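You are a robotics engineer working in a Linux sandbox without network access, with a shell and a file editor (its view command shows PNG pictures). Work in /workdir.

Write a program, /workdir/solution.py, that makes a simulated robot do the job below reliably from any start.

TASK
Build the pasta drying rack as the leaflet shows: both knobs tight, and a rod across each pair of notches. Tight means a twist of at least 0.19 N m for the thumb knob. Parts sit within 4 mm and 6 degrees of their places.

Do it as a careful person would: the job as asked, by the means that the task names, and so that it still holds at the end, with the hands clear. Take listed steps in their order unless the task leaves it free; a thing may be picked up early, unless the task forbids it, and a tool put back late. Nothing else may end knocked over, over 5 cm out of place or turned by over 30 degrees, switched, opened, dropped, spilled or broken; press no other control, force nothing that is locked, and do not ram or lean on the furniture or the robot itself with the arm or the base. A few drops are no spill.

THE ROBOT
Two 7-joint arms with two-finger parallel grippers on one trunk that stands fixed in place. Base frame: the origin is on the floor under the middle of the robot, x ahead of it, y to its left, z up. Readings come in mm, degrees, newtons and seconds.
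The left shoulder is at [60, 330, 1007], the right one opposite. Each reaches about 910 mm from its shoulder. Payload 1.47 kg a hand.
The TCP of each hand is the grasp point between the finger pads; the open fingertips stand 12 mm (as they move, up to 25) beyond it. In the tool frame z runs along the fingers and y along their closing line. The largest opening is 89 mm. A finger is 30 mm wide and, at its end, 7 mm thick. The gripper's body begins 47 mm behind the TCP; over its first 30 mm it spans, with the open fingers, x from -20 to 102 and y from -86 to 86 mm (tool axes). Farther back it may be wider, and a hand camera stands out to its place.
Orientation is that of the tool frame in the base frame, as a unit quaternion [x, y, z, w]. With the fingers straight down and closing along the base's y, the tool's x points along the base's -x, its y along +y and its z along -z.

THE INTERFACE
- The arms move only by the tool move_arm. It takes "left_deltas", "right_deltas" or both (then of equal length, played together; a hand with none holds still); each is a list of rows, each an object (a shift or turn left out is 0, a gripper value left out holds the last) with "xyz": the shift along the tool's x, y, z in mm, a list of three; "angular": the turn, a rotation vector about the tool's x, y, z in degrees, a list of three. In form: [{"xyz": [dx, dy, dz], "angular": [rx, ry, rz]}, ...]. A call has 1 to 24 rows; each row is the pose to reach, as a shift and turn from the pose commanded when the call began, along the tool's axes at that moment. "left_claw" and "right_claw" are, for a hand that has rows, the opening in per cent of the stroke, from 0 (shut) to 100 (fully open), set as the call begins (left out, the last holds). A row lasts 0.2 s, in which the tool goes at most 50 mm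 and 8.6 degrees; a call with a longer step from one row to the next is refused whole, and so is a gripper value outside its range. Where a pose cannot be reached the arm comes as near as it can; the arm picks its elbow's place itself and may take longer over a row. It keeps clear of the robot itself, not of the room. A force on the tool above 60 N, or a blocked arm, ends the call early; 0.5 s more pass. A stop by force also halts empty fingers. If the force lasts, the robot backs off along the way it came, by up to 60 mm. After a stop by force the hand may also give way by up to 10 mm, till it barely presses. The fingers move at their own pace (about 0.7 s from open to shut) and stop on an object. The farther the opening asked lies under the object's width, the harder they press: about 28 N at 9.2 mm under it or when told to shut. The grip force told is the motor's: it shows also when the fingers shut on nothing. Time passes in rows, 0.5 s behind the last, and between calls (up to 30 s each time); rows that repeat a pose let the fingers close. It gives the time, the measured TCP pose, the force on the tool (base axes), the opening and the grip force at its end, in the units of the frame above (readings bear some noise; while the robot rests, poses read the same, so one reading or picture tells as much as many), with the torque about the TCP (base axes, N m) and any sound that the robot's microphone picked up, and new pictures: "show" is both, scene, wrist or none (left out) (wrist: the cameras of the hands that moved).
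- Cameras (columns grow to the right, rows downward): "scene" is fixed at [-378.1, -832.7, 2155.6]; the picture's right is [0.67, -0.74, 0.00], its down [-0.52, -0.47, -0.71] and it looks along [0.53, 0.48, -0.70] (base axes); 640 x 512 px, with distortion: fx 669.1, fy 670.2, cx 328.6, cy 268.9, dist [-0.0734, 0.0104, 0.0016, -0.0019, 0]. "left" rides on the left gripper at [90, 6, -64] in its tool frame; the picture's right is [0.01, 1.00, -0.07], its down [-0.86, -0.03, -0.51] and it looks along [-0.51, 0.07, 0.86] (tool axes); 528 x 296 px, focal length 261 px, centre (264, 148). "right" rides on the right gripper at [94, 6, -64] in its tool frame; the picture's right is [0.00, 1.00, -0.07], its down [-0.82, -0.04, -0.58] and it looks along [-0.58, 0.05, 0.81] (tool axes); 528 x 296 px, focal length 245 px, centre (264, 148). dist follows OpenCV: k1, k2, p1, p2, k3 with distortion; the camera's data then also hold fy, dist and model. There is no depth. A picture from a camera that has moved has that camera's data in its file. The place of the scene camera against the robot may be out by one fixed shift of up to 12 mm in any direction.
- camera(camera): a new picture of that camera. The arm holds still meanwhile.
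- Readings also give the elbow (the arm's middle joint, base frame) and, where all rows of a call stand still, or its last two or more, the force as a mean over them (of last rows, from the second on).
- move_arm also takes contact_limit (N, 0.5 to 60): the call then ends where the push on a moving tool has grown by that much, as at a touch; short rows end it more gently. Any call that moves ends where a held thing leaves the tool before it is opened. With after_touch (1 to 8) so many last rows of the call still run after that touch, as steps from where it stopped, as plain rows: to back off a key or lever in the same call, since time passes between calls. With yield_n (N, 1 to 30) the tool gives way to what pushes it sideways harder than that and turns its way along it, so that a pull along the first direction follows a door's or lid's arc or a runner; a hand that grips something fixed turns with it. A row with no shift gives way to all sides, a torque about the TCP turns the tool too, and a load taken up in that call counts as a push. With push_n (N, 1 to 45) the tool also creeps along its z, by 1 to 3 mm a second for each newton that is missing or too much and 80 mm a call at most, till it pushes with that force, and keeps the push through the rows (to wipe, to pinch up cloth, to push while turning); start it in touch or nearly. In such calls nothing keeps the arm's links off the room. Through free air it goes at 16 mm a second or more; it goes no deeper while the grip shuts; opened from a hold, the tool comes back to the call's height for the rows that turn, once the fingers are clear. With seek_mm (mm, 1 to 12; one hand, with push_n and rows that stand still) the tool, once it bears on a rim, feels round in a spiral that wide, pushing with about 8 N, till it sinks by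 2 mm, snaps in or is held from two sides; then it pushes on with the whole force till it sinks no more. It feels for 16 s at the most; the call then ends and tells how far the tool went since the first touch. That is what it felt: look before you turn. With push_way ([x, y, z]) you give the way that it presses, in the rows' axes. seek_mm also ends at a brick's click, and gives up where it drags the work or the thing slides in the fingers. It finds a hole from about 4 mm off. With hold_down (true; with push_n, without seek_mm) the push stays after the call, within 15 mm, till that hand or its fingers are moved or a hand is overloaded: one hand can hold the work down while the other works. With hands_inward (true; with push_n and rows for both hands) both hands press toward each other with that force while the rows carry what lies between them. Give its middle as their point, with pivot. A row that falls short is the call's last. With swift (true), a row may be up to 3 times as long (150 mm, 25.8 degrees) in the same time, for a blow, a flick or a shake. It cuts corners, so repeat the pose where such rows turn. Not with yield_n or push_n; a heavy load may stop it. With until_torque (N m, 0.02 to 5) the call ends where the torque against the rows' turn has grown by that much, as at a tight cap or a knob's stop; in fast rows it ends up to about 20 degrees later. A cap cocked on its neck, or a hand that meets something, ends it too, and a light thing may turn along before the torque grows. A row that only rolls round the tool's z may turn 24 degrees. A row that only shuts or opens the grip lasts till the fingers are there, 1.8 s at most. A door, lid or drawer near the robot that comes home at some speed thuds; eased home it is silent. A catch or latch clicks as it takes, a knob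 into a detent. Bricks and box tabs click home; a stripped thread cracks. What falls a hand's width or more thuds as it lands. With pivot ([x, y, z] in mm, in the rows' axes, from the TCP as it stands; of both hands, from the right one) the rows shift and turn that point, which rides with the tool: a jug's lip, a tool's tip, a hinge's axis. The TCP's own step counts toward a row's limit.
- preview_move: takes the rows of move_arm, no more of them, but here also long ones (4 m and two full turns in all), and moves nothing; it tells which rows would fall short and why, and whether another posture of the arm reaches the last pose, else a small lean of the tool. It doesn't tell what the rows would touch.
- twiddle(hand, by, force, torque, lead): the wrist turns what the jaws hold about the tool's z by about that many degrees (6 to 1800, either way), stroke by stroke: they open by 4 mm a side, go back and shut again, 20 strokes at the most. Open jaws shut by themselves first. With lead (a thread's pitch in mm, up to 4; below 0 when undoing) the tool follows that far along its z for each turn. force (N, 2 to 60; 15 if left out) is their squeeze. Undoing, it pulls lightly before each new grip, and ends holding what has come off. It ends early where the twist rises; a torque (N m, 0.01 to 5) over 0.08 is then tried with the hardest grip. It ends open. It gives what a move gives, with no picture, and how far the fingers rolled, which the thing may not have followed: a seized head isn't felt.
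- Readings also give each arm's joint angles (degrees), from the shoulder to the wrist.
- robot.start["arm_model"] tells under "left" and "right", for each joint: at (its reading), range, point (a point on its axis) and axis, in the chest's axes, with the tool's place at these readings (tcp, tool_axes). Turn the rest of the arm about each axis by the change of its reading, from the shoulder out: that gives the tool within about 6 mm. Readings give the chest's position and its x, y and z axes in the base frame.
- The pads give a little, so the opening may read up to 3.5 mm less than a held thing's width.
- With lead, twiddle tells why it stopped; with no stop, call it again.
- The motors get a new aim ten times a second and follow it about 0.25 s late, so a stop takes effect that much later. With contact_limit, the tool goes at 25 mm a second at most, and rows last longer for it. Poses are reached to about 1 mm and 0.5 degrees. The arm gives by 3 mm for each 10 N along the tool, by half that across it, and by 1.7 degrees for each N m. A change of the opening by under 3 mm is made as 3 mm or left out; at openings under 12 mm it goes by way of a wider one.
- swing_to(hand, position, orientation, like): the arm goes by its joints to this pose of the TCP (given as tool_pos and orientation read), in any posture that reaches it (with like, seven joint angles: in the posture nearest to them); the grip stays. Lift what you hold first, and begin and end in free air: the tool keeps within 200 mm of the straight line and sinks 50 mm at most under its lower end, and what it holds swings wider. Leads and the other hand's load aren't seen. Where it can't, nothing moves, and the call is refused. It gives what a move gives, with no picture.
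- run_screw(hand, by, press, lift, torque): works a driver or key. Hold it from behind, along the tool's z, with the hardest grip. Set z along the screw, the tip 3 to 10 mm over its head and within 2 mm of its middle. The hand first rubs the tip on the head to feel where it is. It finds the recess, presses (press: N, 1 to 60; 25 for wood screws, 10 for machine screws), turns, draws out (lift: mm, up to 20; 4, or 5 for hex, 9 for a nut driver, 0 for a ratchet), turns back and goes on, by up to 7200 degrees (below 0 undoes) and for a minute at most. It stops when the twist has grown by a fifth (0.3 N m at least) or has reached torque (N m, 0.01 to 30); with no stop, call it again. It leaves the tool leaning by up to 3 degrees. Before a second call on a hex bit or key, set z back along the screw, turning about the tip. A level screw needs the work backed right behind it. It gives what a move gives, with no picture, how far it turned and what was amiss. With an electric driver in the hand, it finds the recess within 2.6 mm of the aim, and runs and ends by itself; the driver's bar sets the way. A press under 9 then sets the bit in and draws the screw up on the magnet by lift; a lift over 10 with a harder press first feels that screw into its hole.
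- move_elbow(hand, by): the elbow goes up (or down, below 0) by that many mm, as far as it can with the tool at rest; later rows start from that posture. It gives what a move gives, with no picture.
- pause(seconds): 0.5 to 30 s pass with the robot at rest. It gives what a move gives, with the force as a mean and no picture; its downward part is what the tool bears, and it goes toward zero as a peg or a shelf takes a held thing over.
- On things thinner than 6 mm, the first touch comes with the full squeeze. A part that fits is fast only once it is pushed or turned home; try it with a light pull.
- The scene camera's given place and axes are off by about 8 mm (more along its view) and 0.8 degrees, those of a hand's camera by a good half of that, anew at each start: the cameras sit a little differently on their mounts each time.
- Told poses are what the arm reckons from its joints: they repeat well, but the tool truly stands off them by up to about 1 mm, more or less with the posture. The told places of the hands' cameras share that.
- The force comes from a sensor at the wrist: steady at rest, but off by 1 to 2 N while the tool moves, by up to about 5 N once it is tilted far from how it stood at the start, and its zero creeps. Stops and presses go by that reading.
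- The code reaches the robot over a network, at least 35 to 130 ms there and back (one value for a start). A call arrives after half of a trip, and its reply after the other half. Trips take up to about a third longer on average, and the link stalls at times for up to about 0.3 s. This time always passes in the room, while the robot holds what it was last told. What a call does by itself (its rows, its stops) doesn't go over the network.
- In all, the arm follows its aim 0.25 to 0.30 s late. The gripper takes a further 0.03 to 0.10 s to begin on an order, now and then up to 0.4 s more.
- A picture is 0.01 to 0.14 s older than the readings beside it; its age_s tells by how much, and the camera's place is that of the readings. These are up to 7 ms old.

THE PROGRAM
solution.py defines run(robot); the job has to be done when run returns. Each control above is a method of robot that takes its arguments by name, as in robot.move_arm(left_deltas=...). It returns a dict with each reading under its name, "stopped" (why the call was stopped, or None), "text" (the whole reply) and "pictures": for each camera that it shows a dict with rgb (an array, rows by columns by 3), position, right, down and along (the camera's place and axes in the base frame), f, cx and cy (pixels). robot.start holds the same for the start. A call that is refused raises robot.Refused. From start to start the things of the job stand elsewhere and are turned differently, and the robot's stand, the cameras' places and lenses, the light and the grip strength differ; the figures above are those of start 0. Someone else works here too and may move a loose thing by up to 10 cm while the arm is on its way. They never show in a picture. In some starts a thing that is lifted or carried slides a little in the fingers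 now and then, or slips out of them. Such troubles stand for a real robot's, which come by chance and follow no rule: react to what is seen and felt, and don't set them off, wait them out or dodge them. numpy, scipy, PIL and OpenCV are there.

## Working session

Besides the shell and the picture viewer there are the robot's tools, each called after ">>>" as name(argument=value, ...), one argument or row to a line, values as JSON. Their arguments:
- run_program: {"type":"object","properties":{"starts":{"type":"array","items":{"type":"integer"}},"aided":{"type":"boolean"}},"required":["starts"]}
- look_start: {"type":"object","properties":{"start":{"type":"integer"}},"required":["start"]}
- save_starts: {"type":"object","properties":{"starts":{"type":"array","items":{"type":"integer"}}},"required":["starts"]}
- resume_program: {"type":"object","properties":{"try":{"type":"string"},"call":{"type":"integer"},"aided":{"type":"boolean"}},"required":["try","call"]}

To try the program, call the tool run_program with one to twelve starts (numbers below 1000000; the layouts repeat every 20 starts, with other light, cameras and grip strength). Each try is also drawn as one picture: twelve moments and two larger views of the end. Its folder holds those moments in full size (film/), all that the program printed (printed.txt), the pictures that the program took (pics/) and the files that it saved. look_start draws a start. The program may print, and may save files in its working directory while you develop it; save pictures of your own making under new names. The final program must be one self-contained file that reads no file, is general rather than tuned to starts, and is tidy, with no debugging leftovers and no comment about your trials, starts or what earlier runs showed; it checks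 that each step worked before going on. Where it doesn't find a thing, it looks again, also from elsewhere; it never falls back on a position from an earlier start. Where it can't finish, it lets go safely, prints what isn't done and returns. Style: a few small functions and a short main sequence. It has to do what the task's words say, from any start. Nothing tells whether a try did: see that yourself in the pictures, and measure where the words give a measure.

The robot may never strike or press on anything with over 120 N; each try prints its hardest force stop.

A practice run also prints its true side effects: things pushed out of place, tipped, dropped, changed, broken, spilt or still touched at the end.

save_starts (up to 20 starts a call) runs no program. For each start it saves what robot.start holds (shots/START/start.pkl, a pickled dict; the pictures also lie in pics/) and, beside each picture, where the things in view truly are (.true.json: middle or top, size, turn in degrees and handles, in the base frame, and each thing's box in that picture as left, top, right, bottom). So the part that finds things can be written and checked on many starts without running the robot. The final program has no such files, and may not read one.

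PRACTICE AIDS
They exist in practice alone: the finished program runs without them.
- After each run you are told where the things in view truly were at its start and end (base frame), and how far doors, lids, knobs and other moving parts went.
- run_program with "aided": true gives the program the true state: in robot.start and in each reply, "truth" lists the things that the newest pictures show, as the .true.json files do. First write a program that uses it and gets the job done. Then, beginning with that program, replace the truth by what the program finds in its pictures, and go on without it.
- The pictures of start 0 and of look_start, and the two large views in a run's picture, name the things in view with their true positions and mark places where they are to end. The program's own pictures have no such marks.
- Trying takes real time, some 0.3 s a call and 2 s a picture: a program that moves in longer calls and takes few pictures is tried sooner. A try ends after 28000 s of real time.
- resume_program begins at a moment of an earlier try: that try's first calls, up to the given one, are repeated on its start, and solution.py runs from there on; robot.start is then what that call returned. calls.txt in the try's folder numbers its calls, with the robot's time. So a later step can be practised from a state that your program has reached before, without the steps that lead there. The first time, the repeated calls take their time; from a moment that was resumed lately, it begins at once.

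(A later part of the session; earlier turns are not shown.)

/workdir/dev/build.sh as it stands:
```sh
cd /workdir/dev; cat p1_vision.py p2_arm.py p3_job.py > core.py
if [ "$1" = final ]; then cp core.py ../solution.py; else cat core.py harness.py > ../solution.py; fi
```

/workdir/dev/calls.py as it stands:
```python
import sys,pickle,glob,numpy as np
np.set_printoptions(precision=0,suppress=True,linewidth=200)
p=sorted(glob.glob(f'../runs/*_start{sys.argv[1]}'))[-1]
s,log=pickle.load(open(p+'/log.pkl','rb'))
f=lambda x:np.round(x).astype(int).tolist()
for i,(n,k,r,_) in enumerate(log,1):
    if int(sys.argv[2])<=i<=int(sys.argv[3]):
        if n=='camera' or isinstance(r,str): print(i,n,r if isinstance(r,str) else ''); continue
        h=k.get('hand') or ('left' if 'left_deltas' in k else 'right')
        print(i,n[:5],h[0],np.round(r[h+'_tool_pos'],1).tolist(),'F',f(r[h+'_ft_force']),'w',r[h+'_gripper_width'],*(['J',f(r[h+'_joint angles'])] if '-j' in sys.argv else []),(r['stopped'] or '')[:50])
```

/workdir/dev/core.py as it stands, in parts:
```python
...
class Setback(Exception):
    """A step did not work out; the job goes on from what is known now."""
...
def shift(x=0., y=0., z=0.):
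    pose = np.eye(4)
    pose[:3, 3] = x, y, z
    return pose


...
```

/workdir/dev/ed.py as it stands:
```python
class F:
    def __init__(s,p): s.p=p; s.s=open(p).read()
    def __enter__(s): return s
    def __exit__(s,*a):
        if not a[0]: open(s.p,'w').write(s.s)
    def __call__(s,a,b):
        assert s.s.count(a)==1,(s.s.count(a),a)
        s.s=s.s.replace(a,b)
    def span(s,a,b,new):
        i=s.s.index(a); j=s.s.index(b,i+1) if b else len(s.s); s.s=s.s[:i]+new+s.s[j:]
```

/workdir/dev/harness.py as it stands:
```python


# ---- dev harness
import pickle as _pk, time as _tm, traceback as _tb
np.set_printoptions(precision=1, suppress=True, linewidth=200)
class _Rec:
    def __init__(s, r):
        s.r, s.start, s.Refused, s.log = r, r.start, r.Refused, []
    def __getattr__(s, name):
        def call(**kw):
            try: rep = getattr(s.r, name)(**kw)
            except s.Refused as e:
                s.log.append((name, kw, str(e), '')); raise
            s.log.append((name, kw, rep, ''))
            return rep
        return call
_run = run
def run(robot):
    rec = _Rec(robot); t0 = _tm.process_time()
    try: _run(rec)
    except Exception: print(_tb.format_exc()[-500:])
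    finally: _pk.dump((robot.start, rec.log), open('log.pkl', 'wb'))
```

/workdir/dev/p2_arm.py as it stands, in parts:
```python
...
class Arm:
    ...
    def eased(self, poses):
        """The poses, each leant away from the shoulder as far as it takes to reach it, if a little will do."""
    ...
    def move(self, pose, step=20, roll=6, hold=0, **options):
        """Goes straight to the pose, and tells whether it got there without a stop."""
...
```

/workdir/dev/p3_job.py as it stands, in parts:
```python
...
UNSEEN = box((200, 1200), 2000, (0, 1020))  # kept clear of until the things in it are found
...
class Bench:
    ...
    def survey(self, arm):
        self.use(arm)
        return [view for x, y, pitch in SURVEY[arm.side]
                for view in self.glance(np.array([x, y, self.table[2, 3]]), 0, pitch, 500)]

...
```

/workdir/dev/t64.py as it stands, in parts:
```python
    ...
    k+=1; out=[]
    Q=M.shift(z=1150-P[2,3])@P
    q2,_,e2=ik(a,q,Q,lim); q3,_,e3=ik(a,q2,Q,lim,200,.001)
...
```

```bash
cd /workdir/dev && sed -n 215,470p p1_vision.py; sed -i 's/z=1150-P/z=1127-P/' t64.py; python3 t64.py 2 | awk '{print $(NF-2),$(NF-1)}' | sort | uniq -c
```

```text
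        return self.kind.width * norm(self.pose[:3, 0])

    def aligned(self, pose):
        """Of the equal ways to tell its pose, the one that is turned most like this one."""
        return max(self.pose @ self.kind.twins, key=lambda twin: (twin * pose)[:3, :3].sum())


# ---------------------------------------------------------------- vision

REACHES = 16, 12, 10, 8, 6, 4, 3, 2, 2  # how many pixels away edges are looked for, round by round
BEVEL = .3  # how far, as a rule, edges seem to lie in- or outside their places
Fit = namedtuple('Fit', 'pose share count')
Match = namedtuple('Match', 'view points outward edge normal weight')


def merit(fit):
    return fit.count * (fit.share - .55)


def camera_pose(picture):
    pose = shift(*picture['position'])
    axes = np.c_[picture['right'], picture['down'], picture['along']]
    pose[:3, :3] = Rotation.from_matrix(axes).as_matrix()
    return pose


class Camera:
    """What is learnt of a hand camera: the errors of its mount and of the joints, and the table's colour in it."""
    errors = np.zeros(12)
    grey = None


class View:
    """A picture from a hand camera, with the boxes of what the hand put in its way."""

    def __init__(self, picture, camera, screens, tcp, axes):
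        self.image = cv2.GaussianBlur(np.float32(picture['rgb']), (0, 0), .7)
        self.size = np.array(self.image.shape[1::-1])
        self.lens = np.array([[picture['f'], 0, picture['cx'] - .5],
                              [0, picture['f'], picture['cy'] - .5], [0, 0, 1]])
        self.told, self.camera, self.screens, self.tcp, self.axes = camera_pose(picture), camera, screens, tcp, axes
        self.pose = self.corrected(camera.errors)

    def corrected(self, errors):
        """The camera's pose, given these errors. Those of the joints tilt the hand about its TCP."""
        return shift(*self.tcp) @ turn(*errors[6:] @ self.axes[:6]) @ shift(*-self.tcp) @ self.told @ nudge(errors)

    def pixels(self, points):
        """Where points, given in the camera's frame, show."""
        return points @ self.lens[:2].T / np.maximum(points[:, 2:], 1)

    def unscreened(self, boxes=()):
        mask = np.ones(self.image.shape[:2], np.float32)
        for screen in (*self.screens, *boxes):
            corners = apply(inv(self.pose) @ screen, CUBE)
            if corners[:, 2].min() > 1:
                cv2.fillConvexPoly(mask, cv2.convexHull(np.int32(self.pixels(corners))), 0)
        return mask

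    def likeness(self, kind):
        """How well each pixel has that kind's colour, from 0 to 1."""
        red, green, blue = np.log((self.image + 8) / (self.camera.grey + 8)).transpose(2, 0, 1)
        traits = np.dstack([red - blue, green - (red + blue) / 2, (red + green + blue) / 3])
        excess = (traits - traits.clip(*np.float32(kind.colour).T)) / np.float32([.08, .04, .15])
        return np.exp(-(excess ** 2).sum(2))

    def rectify(self, image, plane, size):
        """The image as it lies on a plane, whose pose takes map cells to the base frame."""
        warp = self.lens @ (inv(self.pose) @ plane)[:3, [0, 1, 3]]
        return cv2.warpPerspective(image, warp, size, flags=cv2.INTER_LINEAR | cv2.WARP_INVERSE_MAP)

    def match_edges(self, shape, pose, boxes, reach):
        """For each outline point in sight: the nearest edge in the picture, its normal and weight."""
        to_camera = inv(self.pose) @ pose
        points, along, outward = shape.outline(inv(to_camera)[:3, 3])
        at, ahead = (self.pixels(apply(to_camera, p)) for p in (points, points + along / 2))
        keep = ((at > reach + 3) & (at < self.size - reach - 4)).all(1)
        keep[keep] = ~hidden(self.pose[:3, 3], apply(pose, points[keep]), box_faces(self.screens + boxes))
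        if not keep.any():
            return None
        at, along = at[keep], unit(ahead - at)[keep]
        normal = along[:, ::-1] * [1, -1]
        steps = np.arange(-reach - 1, reach + 1.1, .5)
        lines = at[:, None] + normal[:, None] * steps[:, None]
        profile = np.mean([cv2.remap(self.image, np.float32(lines + along[:, None] * k), None,
                                     cv2.INTER_CUBIC) for k in (-1, 0, 1)], 0).clip(1)
        offset, strength = steepest(profile, steps, reach)
        return Match(self, points[keep], outward[keep], at + normal * offset[:, None], normal,
                     np.clip(strength / 10, 0, 1))


def steepest(profiles, steps, reach):
    """Place and height of the steepest colour step in each profile, favouring the middle."""
    level = profiles.mean((1, 2), keepdims=True)
    light = (profiles / level) ** 2.2 * level / 2.2
    slope = norm(light[:, 2:] - light[:, :-2], axis=2)
    before, here, after, steps = slope[:, :-2], slope[:, 1:-1], slope[:, 2:], steps[2:-2]
    score = np.where((here >= before) & (here > after), here * np.exp(-(steps / reach) ** 2), 0)
    place = steps + (after - before) / np.maximum(2 * here - before - after, 1e-3) / 4
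    best = np.arange(len(score)), score.argmax(1)
    return place[best].clip(-reach, reach), score[best]


def fit_edges(shape, views, boxes, posed, spread, rounds):
    """Finds the x with which posed(x, view) lays the shape on the edges in all the views.

    spread is how far each entry of x is expected to be from 0. Also gives the share of the
    outline in sight that then lies on an edge, and the number of points in sight.
    """
    spread = np.r_[spread, BEVEL]
    x = np.zeros(len(spread))

    def misses(x):
        seen = [m.view.pixels(apply(inv(m.view.pose) @ posed(x, m.view), m.points + m.outward * x[-1]))
                for m in matches]
        return np.concatenate([((at - m.edge) * m.normal).sum(1) for at, m in zip(seen, matches)])

    for reach in REACHES[-rounds:]:
        matches = list(filter(None, (v.match_edges(shape, posed(x, v), boxes, reach) for v in views)))
        if not matches:
            return x, 0., 0
        strength = np.concatenate([m.weight for m in matches])
        miss = misses(x)
        slopes = np.array([(misses(x + e / 1000) - miss) * 1000 for e in np.diag(spread)])
        step = np.zeros(len(x))
        for _ in range(5):
            weighted = slopes * strength / (1 + ((miss + step @ slopes) * 4 / reach) ** 2)
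            step = -np.linalg.solve(weighted @ slopes.T + np.eye(len(x)), weighted @ miss + x / spread)
        x = x + step * spread
    return x, np.mean((strength > .3) & (abs(miss + step @ slopes) < 1)), len(miss)


def fit_pose(kind, pose, views, boxes, spread):
    """The pose near this one that suits the views best, from a narrow search and a wide one."""
    fits = [fit_edges(kind.shape, views, boxes, lambda x, _: about(pose, nudge(x)), spread, n) for n in (3, 6)]
    x, share, count = max(fits, key=lambda fit: fit[1] - norm(fit[0][:6] / spread) / 30)
    return Fit(about(pose, nudge(x)), share, count)


def fit_guise(kind, pose, views, boxes):
    """Of the ways in which a part may lie about there, the one that explains most."""
    middle = shift(*kind.shape.box[:3, 3])
    fits = [fit_pose(kind, pose @ middle @ guise @ inv(middle), views, boxes, (6, 6, 3, 4, 4, 12))
            for guise in kind.guises]
    return max(fits, key=merit)


CELL = 2.5
MAP, MAP_SIZE = shift(200, -650) @ grow(CELL), (300, 550)


def colour_map(layers, heights):
    """The mean, over the views and these heights, of a likeness laid out on the table's map."""
    total = sum(view.rectify(layer, shift(z=z) @ MAP, MAP_SIZE) for view, layer in layers for z in heights)
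    return total[..., 0] / (total[..., 1] + .3 * len(heights))


def footprint(length, width, yaw):
    """A filter for a rectangle that stands out from its surroundings."""
    half = int(np.hypot(length, width) / 2 / CELL) + 6
    y, x = np.mgrid[-half:half + 1, -half:half + 1] * CELL
    local = np.dstack([x, y]) @ turn(z=yaw)[:2, :2]
    body = (abs(local) < [length / 2, width / 2]).all(2)
    rim = abs((abs(local) - [length * .56, width * .56]).max(2) - 6) < 4
    return np.float32(body / body.sum() - rim / rim.sum())


def patches(kind, rest, views, boxes):
    """Where on the table the kind's colour and size show, at this rest: scores and poses, the best first."""
    masks = [view.unscreened(boxes) for view in views]
    layers = [(view, np.dstack([view.likeness(kind) * mask, mask])) for view, mask in zip(views, masks)]
    corners = apply(rest, kind.shape.corners)
    low, high = corners.min(0), corners.max(0)
    length, width, height = high - low
    seen = colour_map(layers, np.linspace(low[2], high[2], int(height / 20) + 3)[1:-1])
    yaws = range(0, 180, 3 if max(length, width) > 50 else 180)
    scores = np.array([cv2.filter2D(seen, -1, footprint(length, width, yaw)) for yaw in yaws])
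    best = scores.max(0)
    peaks = np.argwhere((best == cv2.dilate(best, np.ones((13, 13)))) & (best > .1))
    return [(best[row, col], shift(*apply(MAP, [col, row, 0])) @ turn(z=yaws[scores[:, row, col].argmax()])
             @ shift(*-(low + high)[:2] / 2) @ rest)
            for row, col in sorted(peaks, key=lambda peak: -best[tuple(peak)])]


def find_leaflet(views, table):
    """The box of the leaflet on its stand: the slanted plane on which the views' print agrees."""
    prints = []
    for view in views:
        light = np.log(view.image.mean(2) + 8)
        detail = cv2.GaussianBlur(light, (0, 0), 1) - cv2.GaussianBlur(light, (0, 0), 3)
        prints.append(np.tanh(detail * 15) * cv2.erode(view.unscreened(), np.ones((15, 15))))

    def rated(foot):
        flat = np.array([v.rectify(p, foot @ grow(5) @ shift(x=-140), (280, 56)) for v, p in zip(views, prints)])
        agreement = np.convolve((flat.sum(0) ** 2 - (flat ** 2).sum(0)).sum(0), np.ones(80), 'same')
        return agreement.max(), foot @ shift(x=5 * (agreement.argmax() - 140))

    def best(feet):
        return max(map(rated, feet), key=lambda item: item[0])[1]

    foot = best(rigid(table) @ turn(z=yaw - 90) @ shift(y=ahead) @ turn(x=60)
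                for yaw, ahead in product(range(-24, 25, 3), range(450, 1000, 8)))
    for step in (2, 2, 1, 1):
        foot = best(about(foot, shift(x=2 * x) @ turn(y=y, z=z)) for x, y, z in product((-step, 0, step), repeat=3))
    return foot @ box(500, (-20, 330), (-150, 3))
      1 178.0], [-175.0,
      2 [0, 0,
      6 [0, 3,
      5 [2, 2,
      3 [3, 2,
      5 [3, 3,
```

```bash
cd /workdir/dev && export OMP_NUM_THREADS=1; for z in 1150 1180; do sed "s/z=1127-P/z=$z-P/" t64.py > t64_$z.py; (for s in 2 3 4 5 6 7; do python3 t64_$z.py $s; done | grep -v 175.0 | awk '{print $(NF-1)}' | sort | uniq -c > r_$z.txt) & done; wait; tail r_1150.txt r_1180.txt
```

```text
==> r_1150.txt <==
     78 2,
     48 3,

==> r_1180.txt <==
     83 2,
     43 3,
```

```bash
cd /workdir/dev && python3 - <<'E'
from ed import F
with F('p3_job.py') as r:
    r("""    views = bench.survey(arm)
    arm.camera.grey""","""    views = bench.survey(arm)
    if not views:
        raise Setback(f'the {arm.side} arm gets no view of the table')
    arm.camera.grey""")
    r("""    bench.fixtures, bench.parts = [UNSEEN], []
    views, base""","""    bench.fixtures, bench.parts = [UNSEEN], []
    for arm in bench.arms:
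        arm.rise()
    views, base""")
with F('p2_arm.py') as r:
    r("""    def open_to(self, opening):
""","""    def rise(self):
        \"\"\"Goes straight to a height that leaves room to change from any posture.\"\"\"
        self.move(self.eased([shift(z=self.home[2, 3] + 30 - self.aim[2, 3]) @ self.aim])[0])

    def open_to(self, opening):
""")
E
sh build.sh
```

```text
(no output)
```

>>> run_program(
  starts=[313,5,1092,32],
  aided=true,
)

```text
start 313: the program ran to its end; ended at 1284 s after 546 calls; force stops 0; side effects: none; picture: runs/050_start313/film.png
truly, at the start (base frame, mm): green marble base middle [382.0, 111.0, 757.0], turned 82.0 degrees; rack post middle [478.0, 490.0, 859.0], turned 90.0 degrees; notched crossbar middle [280.0, 413.0, 762.0], turned -90.0 degrees; rack post middle [479.0, 361.0, 859.0], turned -90.0 degrees; notched crossbar middle [342.0, 414.0, 762.0], turned -90.0 degrees; drying rod middle [305.0, -169.0, 766.0], turned 0.0 degrees; drying rod middle [348.0, -169.0, 766.0], turned 0.0 degrees; drying rod middle [391.0, -168.0, 766.0], turned 0.0 degrees; drying rod middle [433.0, -168.0, 766.0], turned 0.0 degrees; drying rod middle [478.0, -168.0, 766.0], turned -180.0 degrees; drying rod middle [521.0, -168.0, 766.0], turned -180.0 degrees; thumb knob middle [414.0, 515.0, 761.0], turned -3.0 degrees; thumb knob middle [252.0, 459.0, 761.0], turned 173.0 degrees; blue drying mat middle [387.0, 414.0, 754.0], turned -90.0 degrees; pasta rack leaflet middle [681.0, 142.0, 876.0], turned -90.0 degrees; purple drying mat middle [413.0, -168.0, 752.0], turned -90.0 degrees
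truly, at the end (base frame, mm): green marble base middle [382.0, 111.0, 757.0], turned 82.0 degrees; rack post middle [395.0, 207.0, 861.0], turned 82.0 degrees; notched crossbar middle [395.0, 207.0, 946.0], turned 172.0 degrees; rack post middle [369.0, 15.0, 861.0], turned -96.0 degrees; notched crossbar middle [369.0, 15.0, 946.0], turned 172.0 degrees; drying rod middle [310.0, 121.0, 952.0], turned -8.0 degrees; drying rod middle [344.0, 117.0, 952.0], turned -8.0 degrees; drying rod middle [276.0, 125.0, 952.0], turned -8.0 degrees; drying rod middle [454.0, 102.0, 952.0], turned -8.0 degrees; drying rod middle [488.0, 97.0, 952.0], turned 172.0 degrees; drying rod middle [420.0, 107.0, 952.0], turned 172.0 degrees; thumb knob middle [369.0, 15.0, 969.0], turned -76.0 degrees; thumb knob middle [395.0, 207.0, 969.0], turned 80.0 degrees; blue drying mat middle [387.0, 414.0, 754.0], turned -90.0 degrees
The rack is built.

start 5: the program ran to its end; ended at 1296 s after 618 calls; force stops 0; side effects: none; picture: runs/050_start5/film.png
truly, at the start (base frame, mm): green marble base middle [414.0, 13.0, 744.0], turned -88.0 degrees; rack post middle [485.0, 380.0, 836.0], turned 93.0 degrees; notched crossbar middle [311.0, 302.0, 749.0], turned -87.0 degrees; rack post middle [492.0, 265.0, 836.0], turned -87.0 degrees; notched crossbar middle [367.0, 305.0, 749.0], turned -87.0 degrees; drying rod middle [331.0, -279.0, 754.0], turned 0.0 degrees; drying rod middle [372.0, -280.0, 754.0], turned 0.0 degrees; drying rod middle [415.0, -280.0, 754.0], turned 180.0 degrees; drying rod middle [456.0, -280.0, 754.0], turned 180.0 degrees; drying rod middle [497.0, -280.0, 754.0], turned 180.0 degrees; drying rod middle [538.0, -280.0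, 754.0], turned 180.0 degrees; thumb knob middle [555.0, 272.0, 744.0], turned 93.0 degrees; thumb knob middle [521.0, 316.0, 748.0], turned -116.0 degrees; pasta rack leaflet middle [692.0, -69.0, 857.0], turned -92.0 degrees; purple drying mat middle [435.0, -280.0, 741.0], turned -90.0 degrees; blue drying mat middle [407.0, 308.0, 742.0], turned -87.0 degrees
truly, at the end (base frame, mm): green marble base middle [414.0, 13.0, 744.0], turned -88.0 degrees; rack post middle [410.0, 100.0, 838.0], turned 92.0 degrees; notched crossbar middle [416.0, -74.0, 915.0], turned 180.0 degrees; rack post middle [416.0, -74.0, 838.0], turned -178.0 degrees; notched crossbar middle [411.0, 100.0, 915.0], turned -178.0 degrees; drying rod middle [348.0, 10.0, 920.0], turned -178.0 degrees; drying rod middle [379.0, 13.0, 920.0], turned -178.0 degrees; drying rod middle [318.0, 10.0, 920.0], turned 2.0 degrees; drying rod middle [479.0, 15.0, 920.0], turned 2.0 degrees; drying rod middle [510.0, 16.0, 920.0], turned 2.0 degrees; drying rod middle [448.0, 14.0, 920.0], turned 2.0 degrees; thumb knob middle [410.0, 100.0, 935.0], turned 21.0 degrees; thumb knob middle [416.0, -74.0, 935.0], turned 171.0 degrees; blue drying mat middle [407.0, 308.0, 742.0], turned -87.0 degrees
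Setback: a crossbar is no longer where it was.
Setback: a rod does not go in.
The rack is built.

start 1092: the program ran to its end; ended at 1139 s after 527 calls; force stops 0; side effects: none; picture: runs/050_start1092/film.png
truly, at the start (base frame, mm): green marble base middle [485.0, 137.0, 754.0], turned -100.0 degrees; rack post middle [479.0, 532.0, 854.0], turned 96.0 degrees; notched crossbar middle [294.0, 438.0, 759.0], turned -84.0 degrees; rack post middle [493.0, 407.0, 854.0], turned -84.0 degrees; notched crossbar middle [355.0, 445.0, 759.0], turned -84.0 degrees; drying rod middle [390.0, -206.0, 763.0], turned -2.0 degrees; drying rod middle [431.0, -207.0, 763.0], turned 178.0 degrees; drying rod middle [468.0, -209.0, 763.0], turned -2.0 degrees; drying rod middle [507.0, -210.0, 763.0], turned -2.0 degrees; drying rod middle [545.0, -211.0, 763.0], turned -2.0 degrees; drying rod middle [584.0, -212.0, 763.0], turned -2.0 degrees; thumb knob middle [534.0, 359.0, 758.0], turned -75.0 degrees; thumb knob middle [432.0, 331.0, 758.0], turned -17.0 degrees; blue drying mat middle [399.0, 449.0, 752.0], turned -84.0 degrees; purple drying mat middle [488.0, -209.0, 750.0], turned -92.0 degrees; pasta rack leaflet middle [718.0, 177.0, 874.0], turned -85.0 degrees
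truly, at the end (base frame, mm): green marble base middle [485.0, 137.0, 754.0], turned -100.0 degrees; rack post middle [502.0, 230.0, 856.0], turned 80.0 degrees; notched crossbar middle [502.0, 230.0, 939.0], turned 170.0 degrees; rack post middle [470.0, 44.0, 856.0], turned -100.0 degrees; notched crossbar middle [470.0, 44.0, 939.0], turned 170.0 degrees; drying rod middle [416.0, 148.0, 945.0], turned -10.0 degrees; drying rod middle [449.0, 143.0, 945.0], turned 170.0 degrees; drying rod middle [383.0, 155.0, 945.0], turned -10.0 degrees; drying rod middle [523.0, 131.0, 945.0], turned -10.0 degrees; drying rod middle [556.0, 125.0, 945.0], turned -10.0 degrees; drying rod middle [589.0, 119.0, 945.0], turned -10.0 degrees; thumb knob middle [470.0, 44.0, 961.0], turned -26.0 degrees; thumb knob middle [502.0, 230.0, 961.0], turned -20.0 degrees; blue drying mat middle [399.0, 449.0, 752.0], turned -84.0 degrees
The rack is built.

start 32: the program ran to its end; ended at 1209 s after 534 calls; force stops 0; side effects: none; picture: runs/050_start32/film.png
truly, at the start (base frame, mm): green marble base middle [485.0, 137.0, 754.0], turned -100.0 degrees; rack post middle [479.0, 532.0, 854.0], turned 96.0 degrees; notched crossbar middle [294.0, 438.0, 759.0], turned -84.0 degrees; rack post middle [493.0, 407.0, 854.0], turned -84.0 degrees; notched crossbar middle [355.0, 445.0, 759.0], turned -84.0 degrees; drying rod middle [390.0, -206.0, 763.0], turned -2.0 degrees; drying rod middle [431.0, -207.0, 763.0], turned 178.0 degrees; drying rod middle [468.0, -209.0, 763.0], turned -2.0 degrees; drying rod middle [507.0, -210.0, 763.0], turned -2.0 degrees; drying rod middle [545.0, -211.0, 763.0], turned -2.0 degrees; drying rod middle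 [584.0, -212.0, 763.0], turned -2.0 degrees; thumb knob middle [534.0, 359.0, 758.0], turned -75.0 degrees; thumb knob middle [432.0, 331.0, 758.0], turned -17.0 degrees; blue drying mat middle [399.0, 449.0, 752.0], turned -84.0 degrees; pasta rack leaflet middle [718.0, 177.0, 874.0], turned -85.0 degrees; purple drying mat middle [488.0, -209.0, 750.0], turned -92.0 degrees
truly, at the end (base frame, mm): green marble base middle [485.0, 137.0, 754.0], turned -100.0 degrees; rack post middle [502.0, 230.0, 856.0], turned 80.0 degrees; notched crossbar middle [502.0, 230.0, 939.0], turned 170.0 degrees; rack post middle [470.0, 44.0, 856.0], turned -99.0 degrees; notched crossbar middle [470.0, 44.0, 939.0], turned 170.0 degrees; drying rod middle [416.0, 149.0, 945.0], turned -10.0 degrees; drying rod middle [450.0, 144.0, 945.0], turned 170.0 degrees; drying rod middle [383.0, 155.0, 945.0], turned -10.0 degrees; drying rod middle [523.0, 130.0, 945.0], turned -10.0 degrees; drying rod middle [556.0, 125.0, 945.0], turned -10.0 degrees; thumb knob middle [470.0, 44.0, 961.0], turned -166.0 degrees; thumb knob middle [502.0, 230.0, 961.0], turned 45.0 degrees; blue drying mat middle [399.0, 449.0, 752.0], turned -84.0 degrees
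Setback: a crossbar is no longer where it was.
The rack is built.
```

```bash
cd /workdir/dev && python3 chk.py 050; python3 calls.py 313 1 10 -j; python3 - <<'E'
import glob
from PIL import Image
ims=[]
for r in ('046_start310','050_start32'):
    f=sorted(glob.glob(f'../runs/{r}/pics/*.png'))[-2:]; print(f); ims+= [Image.open(x) for x in f]
W=Image.new('RGB',(1056,592))
for i,im in enumerate(ims): W.paste(im,(528*(i%2),296*(i//2)))
W.save('a.png')
E
```

```text
050_start1092 base moved 0mm 0d | post 1.3mm 0d |sbar 1.5mm 0d |knob 1.5mm 0d | rod 1.8mm 0d
050_start313 base moved 0mm 0d | post 0.9mm 2d |sbar 1.3mm 0d |knob 0.9mm 0d | rod 1.5mm 0d
050_start32 base moved 0mm 0d | post 1.3mm 1d |sbar 1.5mm 0d |knob 1.5mm 0d | rod 2.3mm 0d
050_start5 base moved 0mm 0d | post 1.0mm 0d |sbar 1.0mm 2d |knob 1.1mm 0d | rod 1.2mm 0d
1 move_ l [514.6, 368.3, 1157.4] F [0, 0, 0] w 88.7 J [65, 66, -132, 101, 66, 111, 130] 
2 move_ r [459.0, -56.2, 1157.1] F [0, 0, 0] w 88.7 J [28, 4, 7, 80, 0, 95, -145] 
3 swing r [427.0, -316.9, 1164.9] F [0, 0, 0] w 88.7 J [0, -18, 2, 103, 0, 96, -88] 
4 swing r [279.6, -462.3, 1127.3] F [0, 0, 0] w 88.7 J [-32, -41, 0, 125, 0, 96, -31] 
5 swing l [487.6, 429.0, 1076.7] F [0, 0, 0] w 88.7 J [46, 37, -98, 92, 47, 115, 99] 
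6 swing l [441.0, 429.2, 1149.7] F [0, 0, 0] w 88.7 J [26, 10, -63, 82, 31, 121, 66] 
7 swing l [327.3, 428.0, 1303.2] F [0, 0, 0] w 88.7 J [8, -16, -32, 73, 14, 127, 34] 
8 swing l [122.3, 353.2, 1421.7] F [0, 0, 0] w 88.7 J [-10, -44, 0, 64, -3, 131, 2] 
9 swing l [265.9, 388.7, 1339.2] F [0, 0, 0] w 88.7 J [-17, -48, 0, 98, 0, 102, -3] 
10 swing l [347.2, 437.8, 1181.7] F [0, 1, 0] w 88.7 J [-23, -52, 0, 132, 4, 72, -9] 
['../runs/046_start310/pics/568_right.png', '../runs/046_start310/pics/570_right.png']
['../runs/050_start32/pics/579_right.png', '../runs/050_start32/pics/581_right.png']
```

View /workdir/dev/a.png

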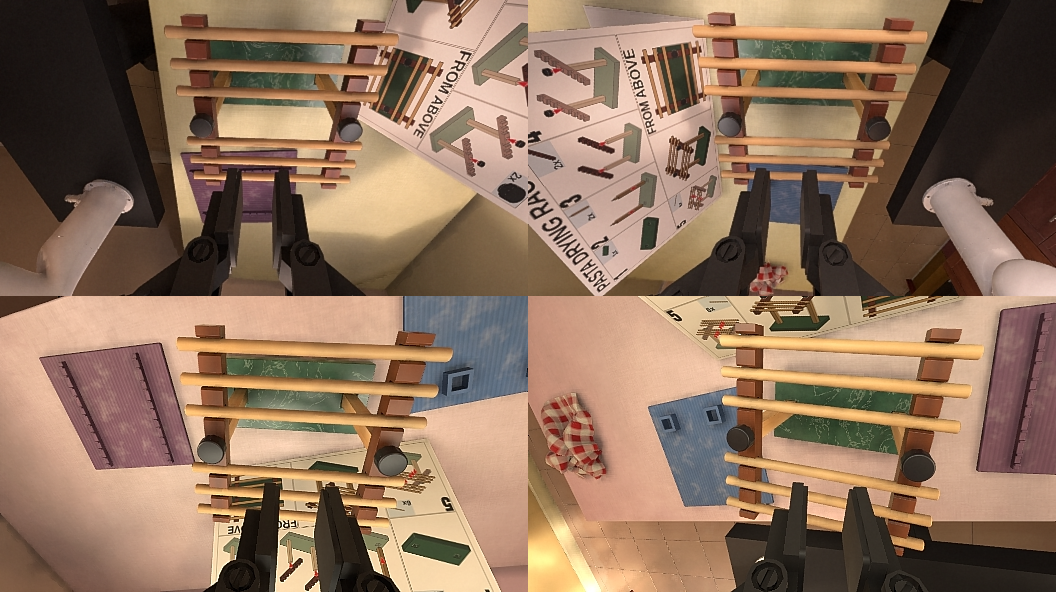

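```bash
cd /workdir/dev && sh build.sh final && cp ../solution.py final_051.py && awk 'length>120' ../solution.py; grep -nE "open\(|pickle|truth|harness" ../solution.py
```

```text
(no output)
```

>>> run_program(
  starts=[320,321,322,323,324,325,326,327,328,329],
)

```text
start 320: the program ran to its end; ended at 1372 s after 577 calls; force stops 0; side effects: none; picture: runs/051_start320/film.png
truly, at the start (base frame, mm): green marble base middle [663.0, -67.0, 750.0], turned -91.0 degrees; rack post middle [679.0, 317.0, 847.0], turned -89.0 degrees; notched crossbar middle [497.0, 232.0, 755.0], turned -86.0 degrees; rack post middle [688.0, 195.0, 847.0], turned -86.0 degrees; notched crossbar middle [556.0, 236.0, 755.0], turned -86.0 degrees; drying rod middle [556.0, -364.0, 760.0], turned -177.0 degrees; drying rod middle [595.0, -362.0, 760.0], turned -177.0 degrees; drying rod middle [635.0, -360.0, 760.0], turned -177.0 degrees; drying rod middle [675.0, -358.0, 760.0], turned -177.0 degrees; drying rod middle [713.0, -357.0, 760.0], turned 3.0 degrees; drying rod middle [753.0, -355.0, 760.0], turned 3.0 degrees; thumb knob middle [711.0, 348.0, 754.0], turned 105.0 degrees; thumb knob middle [643.0, 353.0, 754.0], turned 165.0 degrees; blue drying mat middle [598.0, 240.0, 748.0], turned -86.0 degrees
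truly, at the end (base frame, mm): green marble base middle [663.0, -67.0, 750.0], turned -91.0 degrees; rack post middle [665.0, 25.0, 849.0], turned -91.0 degrees; notched crossbar middle [665.0, 25.0, 929.0], turned 179.0 degrees; rack post middle [662.0, -158.0, 849.0], turned -3.0 degrees; notched crossbar middle [662.0, -158.0, 929.0], turned 178.0 degrees; drying rod middle [562.0, -65.0, 934.0], turned -1.0 degrees; drying rod middle [595.0, -66.0, 934.0], turned -1.0 degrees; drying rod middle [627.0, -66.0, 934.0], turned -1.0 degrees; drying rod middle [700.0, -68.0, 934.0], turned -1.0 degrees; drying rod middle [732.0, -68.0, 934.0], turned -1.0 degrees; drying rod middle [764.0, -69.0, 934.0], turned -1.0 degrees; thumb knob middle [665.0, 25.0, 951.0], turned -113.0 degrees; thumb knob middle [662.0, -158.0, 951.0], turned 70.0 degrees
Setback: a crossbar did not come up.
Setback: a knob is no longer where it was.
The rack is built.

start 321: the program ran to its end; ended at 1316 s after 544 calls; force stops 0; side effects: none; picture: runs/051_start321/film.png
truly, at the start (base frame, mm): green marble base middle [574.0, 107.0, 762.0], turned -33.0 degrees; rack post middle [680.0, 495.0, 864.0], turned 84.0 degrees; notched crossbar middle [479.0, 431.0, 767.0], turned -93.0 degrees; rack post middle [673.0, 367.0, 864.0], turned -93.0 degrees; notched crossbar middle [540.0, 427.0, 767.0], turned -93.0 degrees; drying rod middle [467.0, -222.0, 771.0], turned 165.0 degrees; drying rod middle [505.0, -233.0, 771.0], turned 165.0 degrees; drying rod middle [542.0, -243.0, 771.0], turned -15.0 degrees; drying rod middle [581.0, -253.0, 771.0], turned -15.0 degrees; drying rod middle [620.0, -264.0, 771.0], turned -15.0 degrees; drying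 rod middle [658.0, -275.0, 771.0], turned -15.0 degrees; thumb knob middle [660.0, 297.0, 766.0], turned -71.0 degrees; thumb knob middle [612.0, 319.0, 766.0], turned 30.0 degrees; purple drying mat middle [562.0, -248.0, 758.0], turned -105.0 degrees; blue drying mat middle [585.0, 425.0, 760.0], turned -93.0 degrees
truly, at the end (base frame, mm): green marble base middle [574.0, 107.0, 762.0], turned -33.0 degrees; rack post middle [494.0, 160.0, 866.0], turned 57.0 degrees; notched crossbar middle [494.0, 159.0, 951.0], turned -124.0 degrees; rack post middle [655.0, 54.0, 866.0], turned -123.0 degrees; notched crossbar middle [655.0, 54.0, 951.0], turned -124.0 degrees; drying rod middle [553.0, 74.0, 956.0], turned 56.0 degrees; drying rod middle [633.0, 196.0, 956.0], turned 57.0 degrees; drying rod middle [534.0, 47.0, 956.0], turned -123.0 degrees; drying rod middle [614.0, 167.0, 956.0], turned 56.0 degrees; drying rod middle [515.0, 18.0, 956.0], turned -123.0 degrees; drying rod middle [595.0, 139.0, 956.0], turned 57.0 degrees; thumb knob middle [655.0, 54.0, 973.0], turned 169.0 degrees; thumb knob middle [494.0, 160.0, 973.0], turned -16.0 degrees
The rack is built.

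start 322: the program ran to its end; ended at 1333 s after 554 calls; force stops 0; side effects: none; picture: runs/051_start322/film.png
truly, at the start (base frame, mm): green marble base middle [443.0, 119.0, 762.0], turned -100.0 degrees; rack post middle [453.0, 534.0, 862.0], turned 93.0 degrees; notched crossbar middle [263.0, 450.0, 767.0], turned -87.0 degrees; rack post middle [460.0, 408.0, 862.0], turned -87.0 degrees; notched crossbar middle [324.0, 454.0, 767.0], turned -87.0 degrees; drying rod middle [393.0, -296.0, 773.0], turned 36.0 degrees; drying rod middle [423.0, -275.0, 773.0], turned 36.0 degrees; drying rod middle [453.0, -253.0, 773.0], turned 36.0 degrees; drying rod middle [483.0, -232.0, 773.0], turned 36.0 degrees; drying rod middle [514.0, -210.0, 773.0], turned -144.0 degrees; drying rod middle [544.0, -189.0, 773.0], turned -144.0 degrees; thumb knob middle [399.0, 342.0, 766.0], turned -126.0 degrees; thumb knob middle [510.0, 560.0, 761.0], turned -89.0 degrees; pasta rack leaflet middle [681.0, 266.0, 875.0], turned -90.0 degrees; purple drying mat middle [469.0, -243.0, 759.0], turned -54.0 degrees; blue drying mat middle [368.0, 456.0, 760.0], turned -87.0 degrees
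truly, at the end (base frame, mm): green marble base middle [443.0, 119.0, 762.0], turned -100.0 degrees; rack post middle [460.0, 212.0, 864.0], turned 80.0 degrees; notched crossbar middle [461.0, 213.0, 947.0], turned 170.0 degrees; rack post middle [427.0, 26.0, 864.0], turned -100.0 degrees; notched crossbar middle [426.0, 26.0, 947.0], turned 170.0 degrees; drying rod middle [480.0, 112.0, 953.0], turned -10.0 degrees; drying rod middle [340.0, 138.0, 953.0], turned -10.0 degrees; drying rod middle [514.0, 106.0, 953.0], turned 170.0 degrees; drying rod middle [374.0, 131.0, 953.0], turned -10.0 degrees; drying rod middle [546.0, 100.0, 953.0], turned -10.0 degrees; drying rod middle [407.0, 127.0, 953.0], turned 170.0 degrees; thumb knob middle [427.0, 25.0, 969.0], turned -127.0 degrees; thumb knob middle [460.0, 212.0, 969.0], turned -151.0 degrees; blue drying mat middle [368.0, 456.0, 760.0], turned -87.0 degrees
The rack is built.

start 323: the program ran to its end; ended at 1312 s after 562 calls; force stops 0; side effects: none; picture: runs/051_start323/film.png
truly, at the start (base frame, mm): green marble base middle [459.0, 46.0, 758.0], turned -134.0 degrees; rack post middle [520.0, 428.0, 852.0], turned 86.0 degrees; notched crossbar middle [330.0, 386.0, 763.0], turned -98.0 degrees; rack post middle [503.0, 311.0, 852.0], turned -98.0 degrees; notched crossbar middle [387.0, 378.0, 763.0], turned -98.0 degrees; drying rod middle [330.0, -283.0, 770.0], turned 175.0 degrees; drying rod middle [370.0, -287.0, 770.0], turned 175.0 degrees; drying rod middle [410.0, -291.0, 770.0], turned 175.0 degrees; drying rod middle [450.0, -294.0, 770.0], turned 175.0 degrees; drying rod middle [488.0, -298.0, 770.0], turned -5.0 degrees; drying rod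 middle [528.0, -302.0, 770.0], turned -5.0 degrees; thumb knob middle [473.0, 273.0, 762.0], turned -34.0 degrees; thumb knob middle [417.0, 258.0, 762.0], turned 15.0 degrees; purple drying mat middle [429.0, -292.0, 756.0], turned -95.0 degrees; blue drying mat middle [428.0, 372.0, 757.0], turned -98.0 degrees; pasta rack leaflet middle [725.0, 92.0, 885.0], turned -94.0 degrees
truly, at the end (base frame, mm): green marble base middle [459.0, 46.0, 758.0], turned -134.0 degrees; rack post middle [521.0, 110.0, 854.0], turned 46.0 degrees; notched crossbar middle [521.0, 110.0, 932.0], turned 136.0 degrees; rack post middle [399.0, -18.0, 854.0], turned -134.0 degrees; notched crossbar middle [399.0, -19.0, 932.0], turned 136.0 degrees; drying rod middle [389.0, 113.0, 937.0], turned -43.0 degrees; drying rod middle [412.0, 92.0, 937.0], turned 136.0 degrees; drying rod middle [436.0, 71.0, 937.0], turned 136.0 degrees; drying rod middle [509.0, 0.0, 937.0], turned -44.0 degrees; drying rod middle [532.0, -21.0, 937.0], turned 137.0 degrees; drying rod middle [486.0, 22.0, 937.0], turned 136.0 degrees; thumb knob middle [521.0, 110.0, 953.0], turned 140.0 degrees; thumb knob middle [398.0, -18.0, 953.0], turned 127.0 degrees; blue drying mat middle [428.0, 372.0, 757.0], turned -98.0 degrees; purple drying mat middle [429.0, -292.0, 756.0], turned -95.0 degrees
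The rack is built.

start 324: the program ran to its end; ended at 1141 s after 507 calls; force stops 0; side effects: none; picture: runs/051_start324/film.png
truly, at the start (base frame, mm): green marble base middle [410.0, 37.0, 753.0], turned 165.0 degrees; rack post middle [547.0, 420.0, 846.0], turned 85.0 degrees; notched crossbar middle [316.0, 459.0, 750.0], turned -96.0 degrees; rack post middle [537.0, 303.0, 846.0], turned -95.0 degrees; notched crossbar middle [418.0, 362.0, 758.0], turned -95.0 degrees; drying rod middle [319.0, -241.0, 763.0], turned 8.0 degrees; drying rod middle [358.0, -235.0, 763.0], turned 8.0 degrees; drying rod middle [399.0, -229.0, 763.0], turned -172.0 degrees; drying rod middle [438.0, -223.0, 763.0], turned -172.0 degrees; drying rod middle [477.0, -218.0, 763.0], turned -172.0 degrees; drying rod middle [517.0, -212.0, 763.0], turned -172.0 degrees; thumb knob middle [578.0, 217.0, 750.0], turned -146.0 degrees; thumb knob middle [366.0, 255.0, 757.0], turned -67.0 degrees; purple drying mat middle [418.0, -226.0, 750.0], turned -82.0 degrees; blue drying mat middle [459.0, 359.0, 751.0], turned -95.0 degrees; pasta rack leaflet middle [713.0, -11.0, 877.0], turned -94.0 degrees
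truly, at the end (base frame, mm): green marble base middle [410.0, 37.0, 753.0], turned 165.0 degrees; rack post middle [325.0, 60.0, 848.0], turned 75.0 degrees; notched crossbar middle [325.0, 60.0, 925.0], turned 75.0 degrees; rack post middle [495.0, 15.0, 848.0], turned -105.0 degrees; notched crossbar middle [495.0, 15.0, 925.0], turned 75.0 degrees; drying rod middle [418.0, 71.0, 930.0], turned 75.0 degrees; drying rod middle [385.0, -56.0, 930.0], turned 75.0 degrees; drying rod middle [392.0, -26.0, 930.0], turned -105.0 degrees; drying rod middle [402.0, 4.0, 930.0], turned -105.0 degrees; drying rod middle [434.0, 132.0, 930.0], turned -105.0 degrees; drying rod middle [426.0, 101.0, 930.0], turned -105.0 degrees; thumb knob middle [495.0, 15.0, 946.0], turned 82.0 degrees; thumb knob middle [325.0, 60.0, 946.0], turned -103.0 degrees; blue drying mat middle [459.0, 359.0, 751.0], turned -95.0 degrees
The rack is built.

start 325: the program ran to its end; ended at 1216 s after 536 calls; force stops 0; side effects: none; picture: runs/051_start325/film.png
truly, at the start (base frame, mm): green marble base middle [414.0, 13.0, 744.0], turned -88.0 degrees; rack post middle [485.0, 380.0, 836.0], turned 93.0 degrees; notched crossbar middle [311.0, 302.0, 749.0], turned -87.0 degrees; rack post middle [492.0, 265.0, 836.0], turned -87.0 degrees; notched crossbar middle [367.0, 305.0, 749.0], turned -87.0 degrees; drying rod middle [331.0, -279.0, 754.0], turned 0.0 degrees; drying rod middle [372.0, -280.0, 754.0], turned 0.0 degrees; drying rod middle [415.0, -280.0, 754.0], turned 180.0 degrees; drying rod middle [456.0, -280.0, 754.0], turned 180.0 degrees; drying rod middle [497.0, -280.0, 754.0], turned 180.0 degrees; drying rod middle [538.0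, -280.0, 754.0], turned 180.0 degrees; thumb knob middle [555.0, 280.0, 744.0], turned 87.0 degrees; thumb knob middle [521.0, 316.0, 748.0], turned -116.0 degrees; purple drying mat middle [435.0, -280.0, 741.0], turned -90.0 degrees; pasta rack leaflet middle [692.0, -69.0, 857.0], turned -92.0 degrees; blue drying mat middle [407.0, 308.0, 742.0], turned -87.0 degrees
truly, at the end (base frame, mm): green marble base middle [414.0, 13.0, 744.0], turned -88.0 degrees; rack post middle [411.0, 100.0, 838.0], turned 92.0 degrees; notched crossbar middle [411.0, 100.0, 915.0], turned -179.0 degrees; rack post middle [417.0, -73.0, 838.0], turned -177.0 degrees; notched crossbar middle [417.0, -73.0, 915.0], turned -178.0 degrees; drying rod middle [349.0, 12.0, 920.0], turned -178.0 degrees; drying rod middle [380.0, 13.0, 920.0], turned -178.0 degrees; drying rod middle [318.0, 9.0, 920.0], turned 2.0 degrees; drying rod middle [479.0, 14.0, 920.0], turned 2.0 degrees; drying rod middle [510.0, 14.0, 920.0], turned 2.0 degrees; drying rod middle [449.0, 14.0, 920.0], turned 2.0 degrees; thumb knob middle [411.0, 100.0, 935.0], turned -16.0 degrees; thumb knob middle [417.0, -73.0, 935.0], turned 175.0 degrees; blue drying mat middle [407.0, 308.0, 742.0], turned -87.0 degrees
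The rack is built.

start 326: the program ran to its end; ended at 1361 s after 573 calls; force stops 0; side effects: none; picture: runs/051_start326/film.png
truly, at the start (base frame, mm): green marble base middle [533.0, 104.0, 759.0], turned -173.0 degrees; rack post middle [598.0, 408.0, 849.0], turned 86.0 degrees; notched crossbar middle [419.0, 354.0, 764.0], turned -94.0 degrees; rack post middle [590.0, 295.0, 849.0], turned -94.0 degrees; notched crossbar middle [474.0, 350.0, 764.0], turned -94.0 degrees; drying rod middle [413.0, -322.0, 768.0], turned 11.0 degrees; drying rod middle [449.0, -315.0, 768.0], turned 11.0 degrees; drying rod middle [487.0, -308.0, 768.0], turned -169.0 degrees; drying rod middle [524.0, -301.0, 768.0], turned -169.0 degrees; drying rod middle [560.0, -294.0, 768.0], turned -169.0 degrees; drying rod middle [596.0, -288.0, 768.0], turned -169.0 degrees; thumb knob middle [663.0, 287.0, 755.0], turned 14.0 degrees; thumb knob middle [661.0, 242.0, 755.0], turned 102.0 degrees; blue drying mat middle [513.0, 348.0, 757.0], turned -94.0 degrees; purple drying mat middle [505.0, -305.0, 756.0], turned -79.0 degrees; pasta rack leaflet middle [823.0, 142.0, 885.0], turned -98.0 degrees
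truly, at the end (base frame, mm): green marble base middle [533.0, 104.0, 759.0], turned -173.0 degrees; rack post middle [449.0, 94.0, 851.0], turned 97.0 degrees; notched crossbar middle [449.0, 94.0, 926.0], turned 96.0 degrees; rack post middle [617.0, 114.0, 851.0], turned -82.0 degrees; notched crossbar middle [617.0, 114.0, 926.0], turned 96.0 degrees; drying rod middle [529.0, 138.0, 930.0], turned 97.0 degrees; drying rod middle [543.0, 11.0, 930.0], turned 97.0 degrees; drying rod middle [525.0, 167.0, 930.0], turned -83.0 degrees; drying rod middle [540.0, 41.0, 930.0], turned -84.0 degrees; drying rod middle [522.0, 197.0, 930.0], turned 96.0 degrees; drying rod middle [534.0, 70.0, 930.0], turned -83.0 degrees; thumb knob middle [617.0, 114.0, 945.0], turned -157.0 degrees; thumb knob middle [449.0, 94.0, 945.0], turned -12.0 degrees
Setback: a knob is no longer where it was.
The rack is built.

start 327: the program ran to its end; ended at 1270 s after 556 calls; force stops 0; side effects: none; picture: runs/051_start327/film.png
truly, at the start (base frame, mm): green marble base middle [530.0, 6.0, 760.0], turned -3.0 degrees; rack post middle [647.0, 405.0, 862.0], turned 84.0 degrees; notched crossbar middle [443.0, 352.0, 766.0], turned -96.0 degrees; rack post middle [634.0, 278.0, 862.0], turned -96.0 degrees; notched crossbar middle [504.0, 345.0, 766.0], turned -96.0 degrees; drying rod middle [369.0, -211.0, 770.0], turned 165.0 degrees; drying rod middle [406.0, -221.0, 770.0], turned 165.0 degrees; drying rod middle [441.0, -230.0, 770.0], turned -15.0 degrees; drying rod middle [478.0, -240.0, 770.0], turned -15.0 degrees; drying rod middle [515.0, -250.0, 770.0], turned -15.0 degrees; drying rod middle [552.0, -260.0, 770.0], turned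 -15.0 degrees; thumb knob middle [707.0, 345.0, 760.0], turned 78.0 degrees; thumb knob middle [562.0, 251.0, 765.0], turned 70.0 degrees; purple drying mat middle [460.0, -235.0, 757.0], turned -105.0 degrees; blue drying mat middle [549.0, 340.0, 758.0], turned -96.0 degrees; pasta rack leaflet middle [787.0, 0.0, 869.0], turned -90.0 degrees
truly, at the end (base frame, mm): green marble base middle [530.0, 6.0, 760.0], turned -3.0 degrees; rack post middle [434.0, 11.0, 865.0], turned 88.0 degrees; notched crossbar middle [433.0, 12.0, 949.0], turned 87.0 degrees; rack post middle [626.0, 1.0, 865.0], turned -93.0 degrees; notched crossbar middle [627.0, 1.0, 949.0], turned 87.0 degrees; drying rod middle [531.0, 45.0, 955.0], turned -93.0 degrees; drying rod middle [533.0, 79.0, 955.0], turned -93.0 degrees; drying rod middle [536.0, 113.0, 955.0], turned 87.0 degrees; drying rod middle [528.0, -31.0, 955.0], turned -93.0 degrees; drying rod middle [526.0, -66.0, 955.0], turned -93.0 degrees; drying rod middle [525.0, -100.0, 955.0], turned -93.0 degrees; thumb knob middle [433.0, 11.0, 972.0], turned 156.0 degrees; thumb knob middle [627.0, 1.0, 972.0], turned -172.0 degrees
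Setback: a knob did not come up.
The rack is built.

start 328: the program ran to its end; ended at 1381 s after 615 calls; force stops 0; side effects: none; picture: runs/051_start328/film.png
truly, at the start (base frame, mm): green marble base middle [591.0, 118.0, 753.0], turned -170.0 degrees; rack post middle [639.0, 482.0, 852.0], turned 11.0 degrees; notched crossbar middle [455.0, 394.0, 758.0], turned -85.0 degrees; rack post middle [650.0, 359.0, 852.0], turned -85.0 degrees; notched crossbar middle [515.0, 399.0, 758.0], turned -85.0 degrees; drying rod middle [521.0, -283.0, 762.0], turned 18.0 degrees; drying rod middle [556.0, -271.0, 762.0], turned 18.0 degrees; drying rod middle [593.0, -259.0, 762.0], turned -162.0 degrees; drying rod middle [629.0, -247.0, 762.0], turned -162.0 degrees; drying rod middle [665.0, -236.0, 762.0], turned -162.0 degrees; drying rod middle [700.0, -224.0, 762.0], turned -162.0 degrees; thumb knob middle [753.0, 291.0, 749.0], turned -163.0 degrees; thumb knob middle [593.0, 289.0, 757.0], turned -143.0 degrees; purple drying mat middle [610.0, -253.0, 749.0], turned -72.0 degrees; blue drying mat middle [558.0, 402.0, 751.0], turned -85.0 degrees
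truly, at the end (base frame, mm): green marble base middle [591.0, 118.0, 753.0], turned -170.0 degrees; rack post middle [499.0, 102.0, 854.0], turned 11.0 degrees; notched crossbar middle [499.0, 102.0, 935.0], turned 99.0 degrees; rack post middle [682.0, 134.0, 854.0], turned -80.0 degrees; notched crossbar middle [682.0, 134.0, 935.0], turned 100.0 degrees; drying rod middle [584.0, 154.0, 941.0], turned 100.0 degrees; drying rod middle [608.0, 16.0, 941.0], turned 100.0 degrees; drying rod middle [578.0, 187.0, 941.0], turned 100.0 degrees; drying rod middle [603.0, 49.0, 941.0], turned -80.0 degrees; drying rod middle [572.0, 219.0, 941.0], turned 100.0 degrees; drying rod middle [598.0, 81.0, 941.0], turned -80.0 degrees; thumb knob middle [499.0, 102.0, 957.0], turned -113.0 degrees; thumb knob middle [683.0, 134.0, 957.0], turned 28.0 degrees
The rack is built.

start 329: the program ran to its end; ended at 1305 s after 611 calls; force stops 0; side effects: none; picture: runs/051_start329/film.png
truly, at the start (base frame, mm): green marble base middle [584.0, 55.0, 763.0], turned -57.0 degrees; rack post middle [683.0, 423.0, 862.0], turned 84.0 degrees; notched crossbar middle [483.0, 371.0, 768.0], turned -96.0 degrees; rack post middle [669.0, 298.0, 862.0], turned -96.0 degrees; notched crossbar middle [543.0, 364.0, 768.0], turned -96.0 degrees; drying rod middle [444.0, -232.0, 772.0], turned -5.0 degrees; drying rod middle [483.0, -235.0, 772.0], turned -5.0 degrees; drying rod middle [521.0, -238.0, 772.0], turned -5.0 degrees; drying rod middle [560.0, -241.0, 772.0], turned -5.0 degrees; drying rod middle [600.0, -244.0, 772.0], turned 175.0 degrees; drying rod middle [639.0, -248.0, 772.0], turned 175.0 degrees; thumb knob middle [708.0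, 250.0, 767.0], turned 103.0 degrees; thumb knob middle [553.0, 219.0, 759.0], turned 78.0 degrees; blue drying mat middle [587.0, 359.0, 761.0], turned -96.0 degrees; purple drying mat middle [541.0, -240.0, 759.0], turned -95.0 degrees
truly, at the end (base frame, mm): green marble base middle [584.0, 55.0, 763.0], turned -57.0 degrees; rack post middle [532.0, 133.0, 864.0], turned 35.0 degrees; notched crossbar middle [532.0, 134.0, 947.0], turned -148.0 degrees; rack post middle [635.0, -23.0, 864.0], turned -146.0 degrees; notched crossbar middle [635.0, -23.0, 947.0], turned -148.0 degrees; drying rod middle [497.0, -2.0, 952.0], turned 33.0 degrees; drying rod middle [524.0, 17.0, 952.0], turned -147.0 degrees; drying rod middle [553.0, 35.0, 952.0], turned -147.0 degrees; drying rod middle [616.0, 75.0, 952.0], turned 33.0 degrees; drying rod middle [643.0, 93.0, 952.0], turned 33.0 degrees; drying rod middle [671.0, 111.0, 952.0], turned 33.0 degrees; thumb knob middle [635.0, -23.0, 969.0], turned 133.0 degrees; thumb knob middle [532.0, 133.0, 969.0], turned 8.0 degrees
Setback: a rod does not go in.
The rack is built.
```

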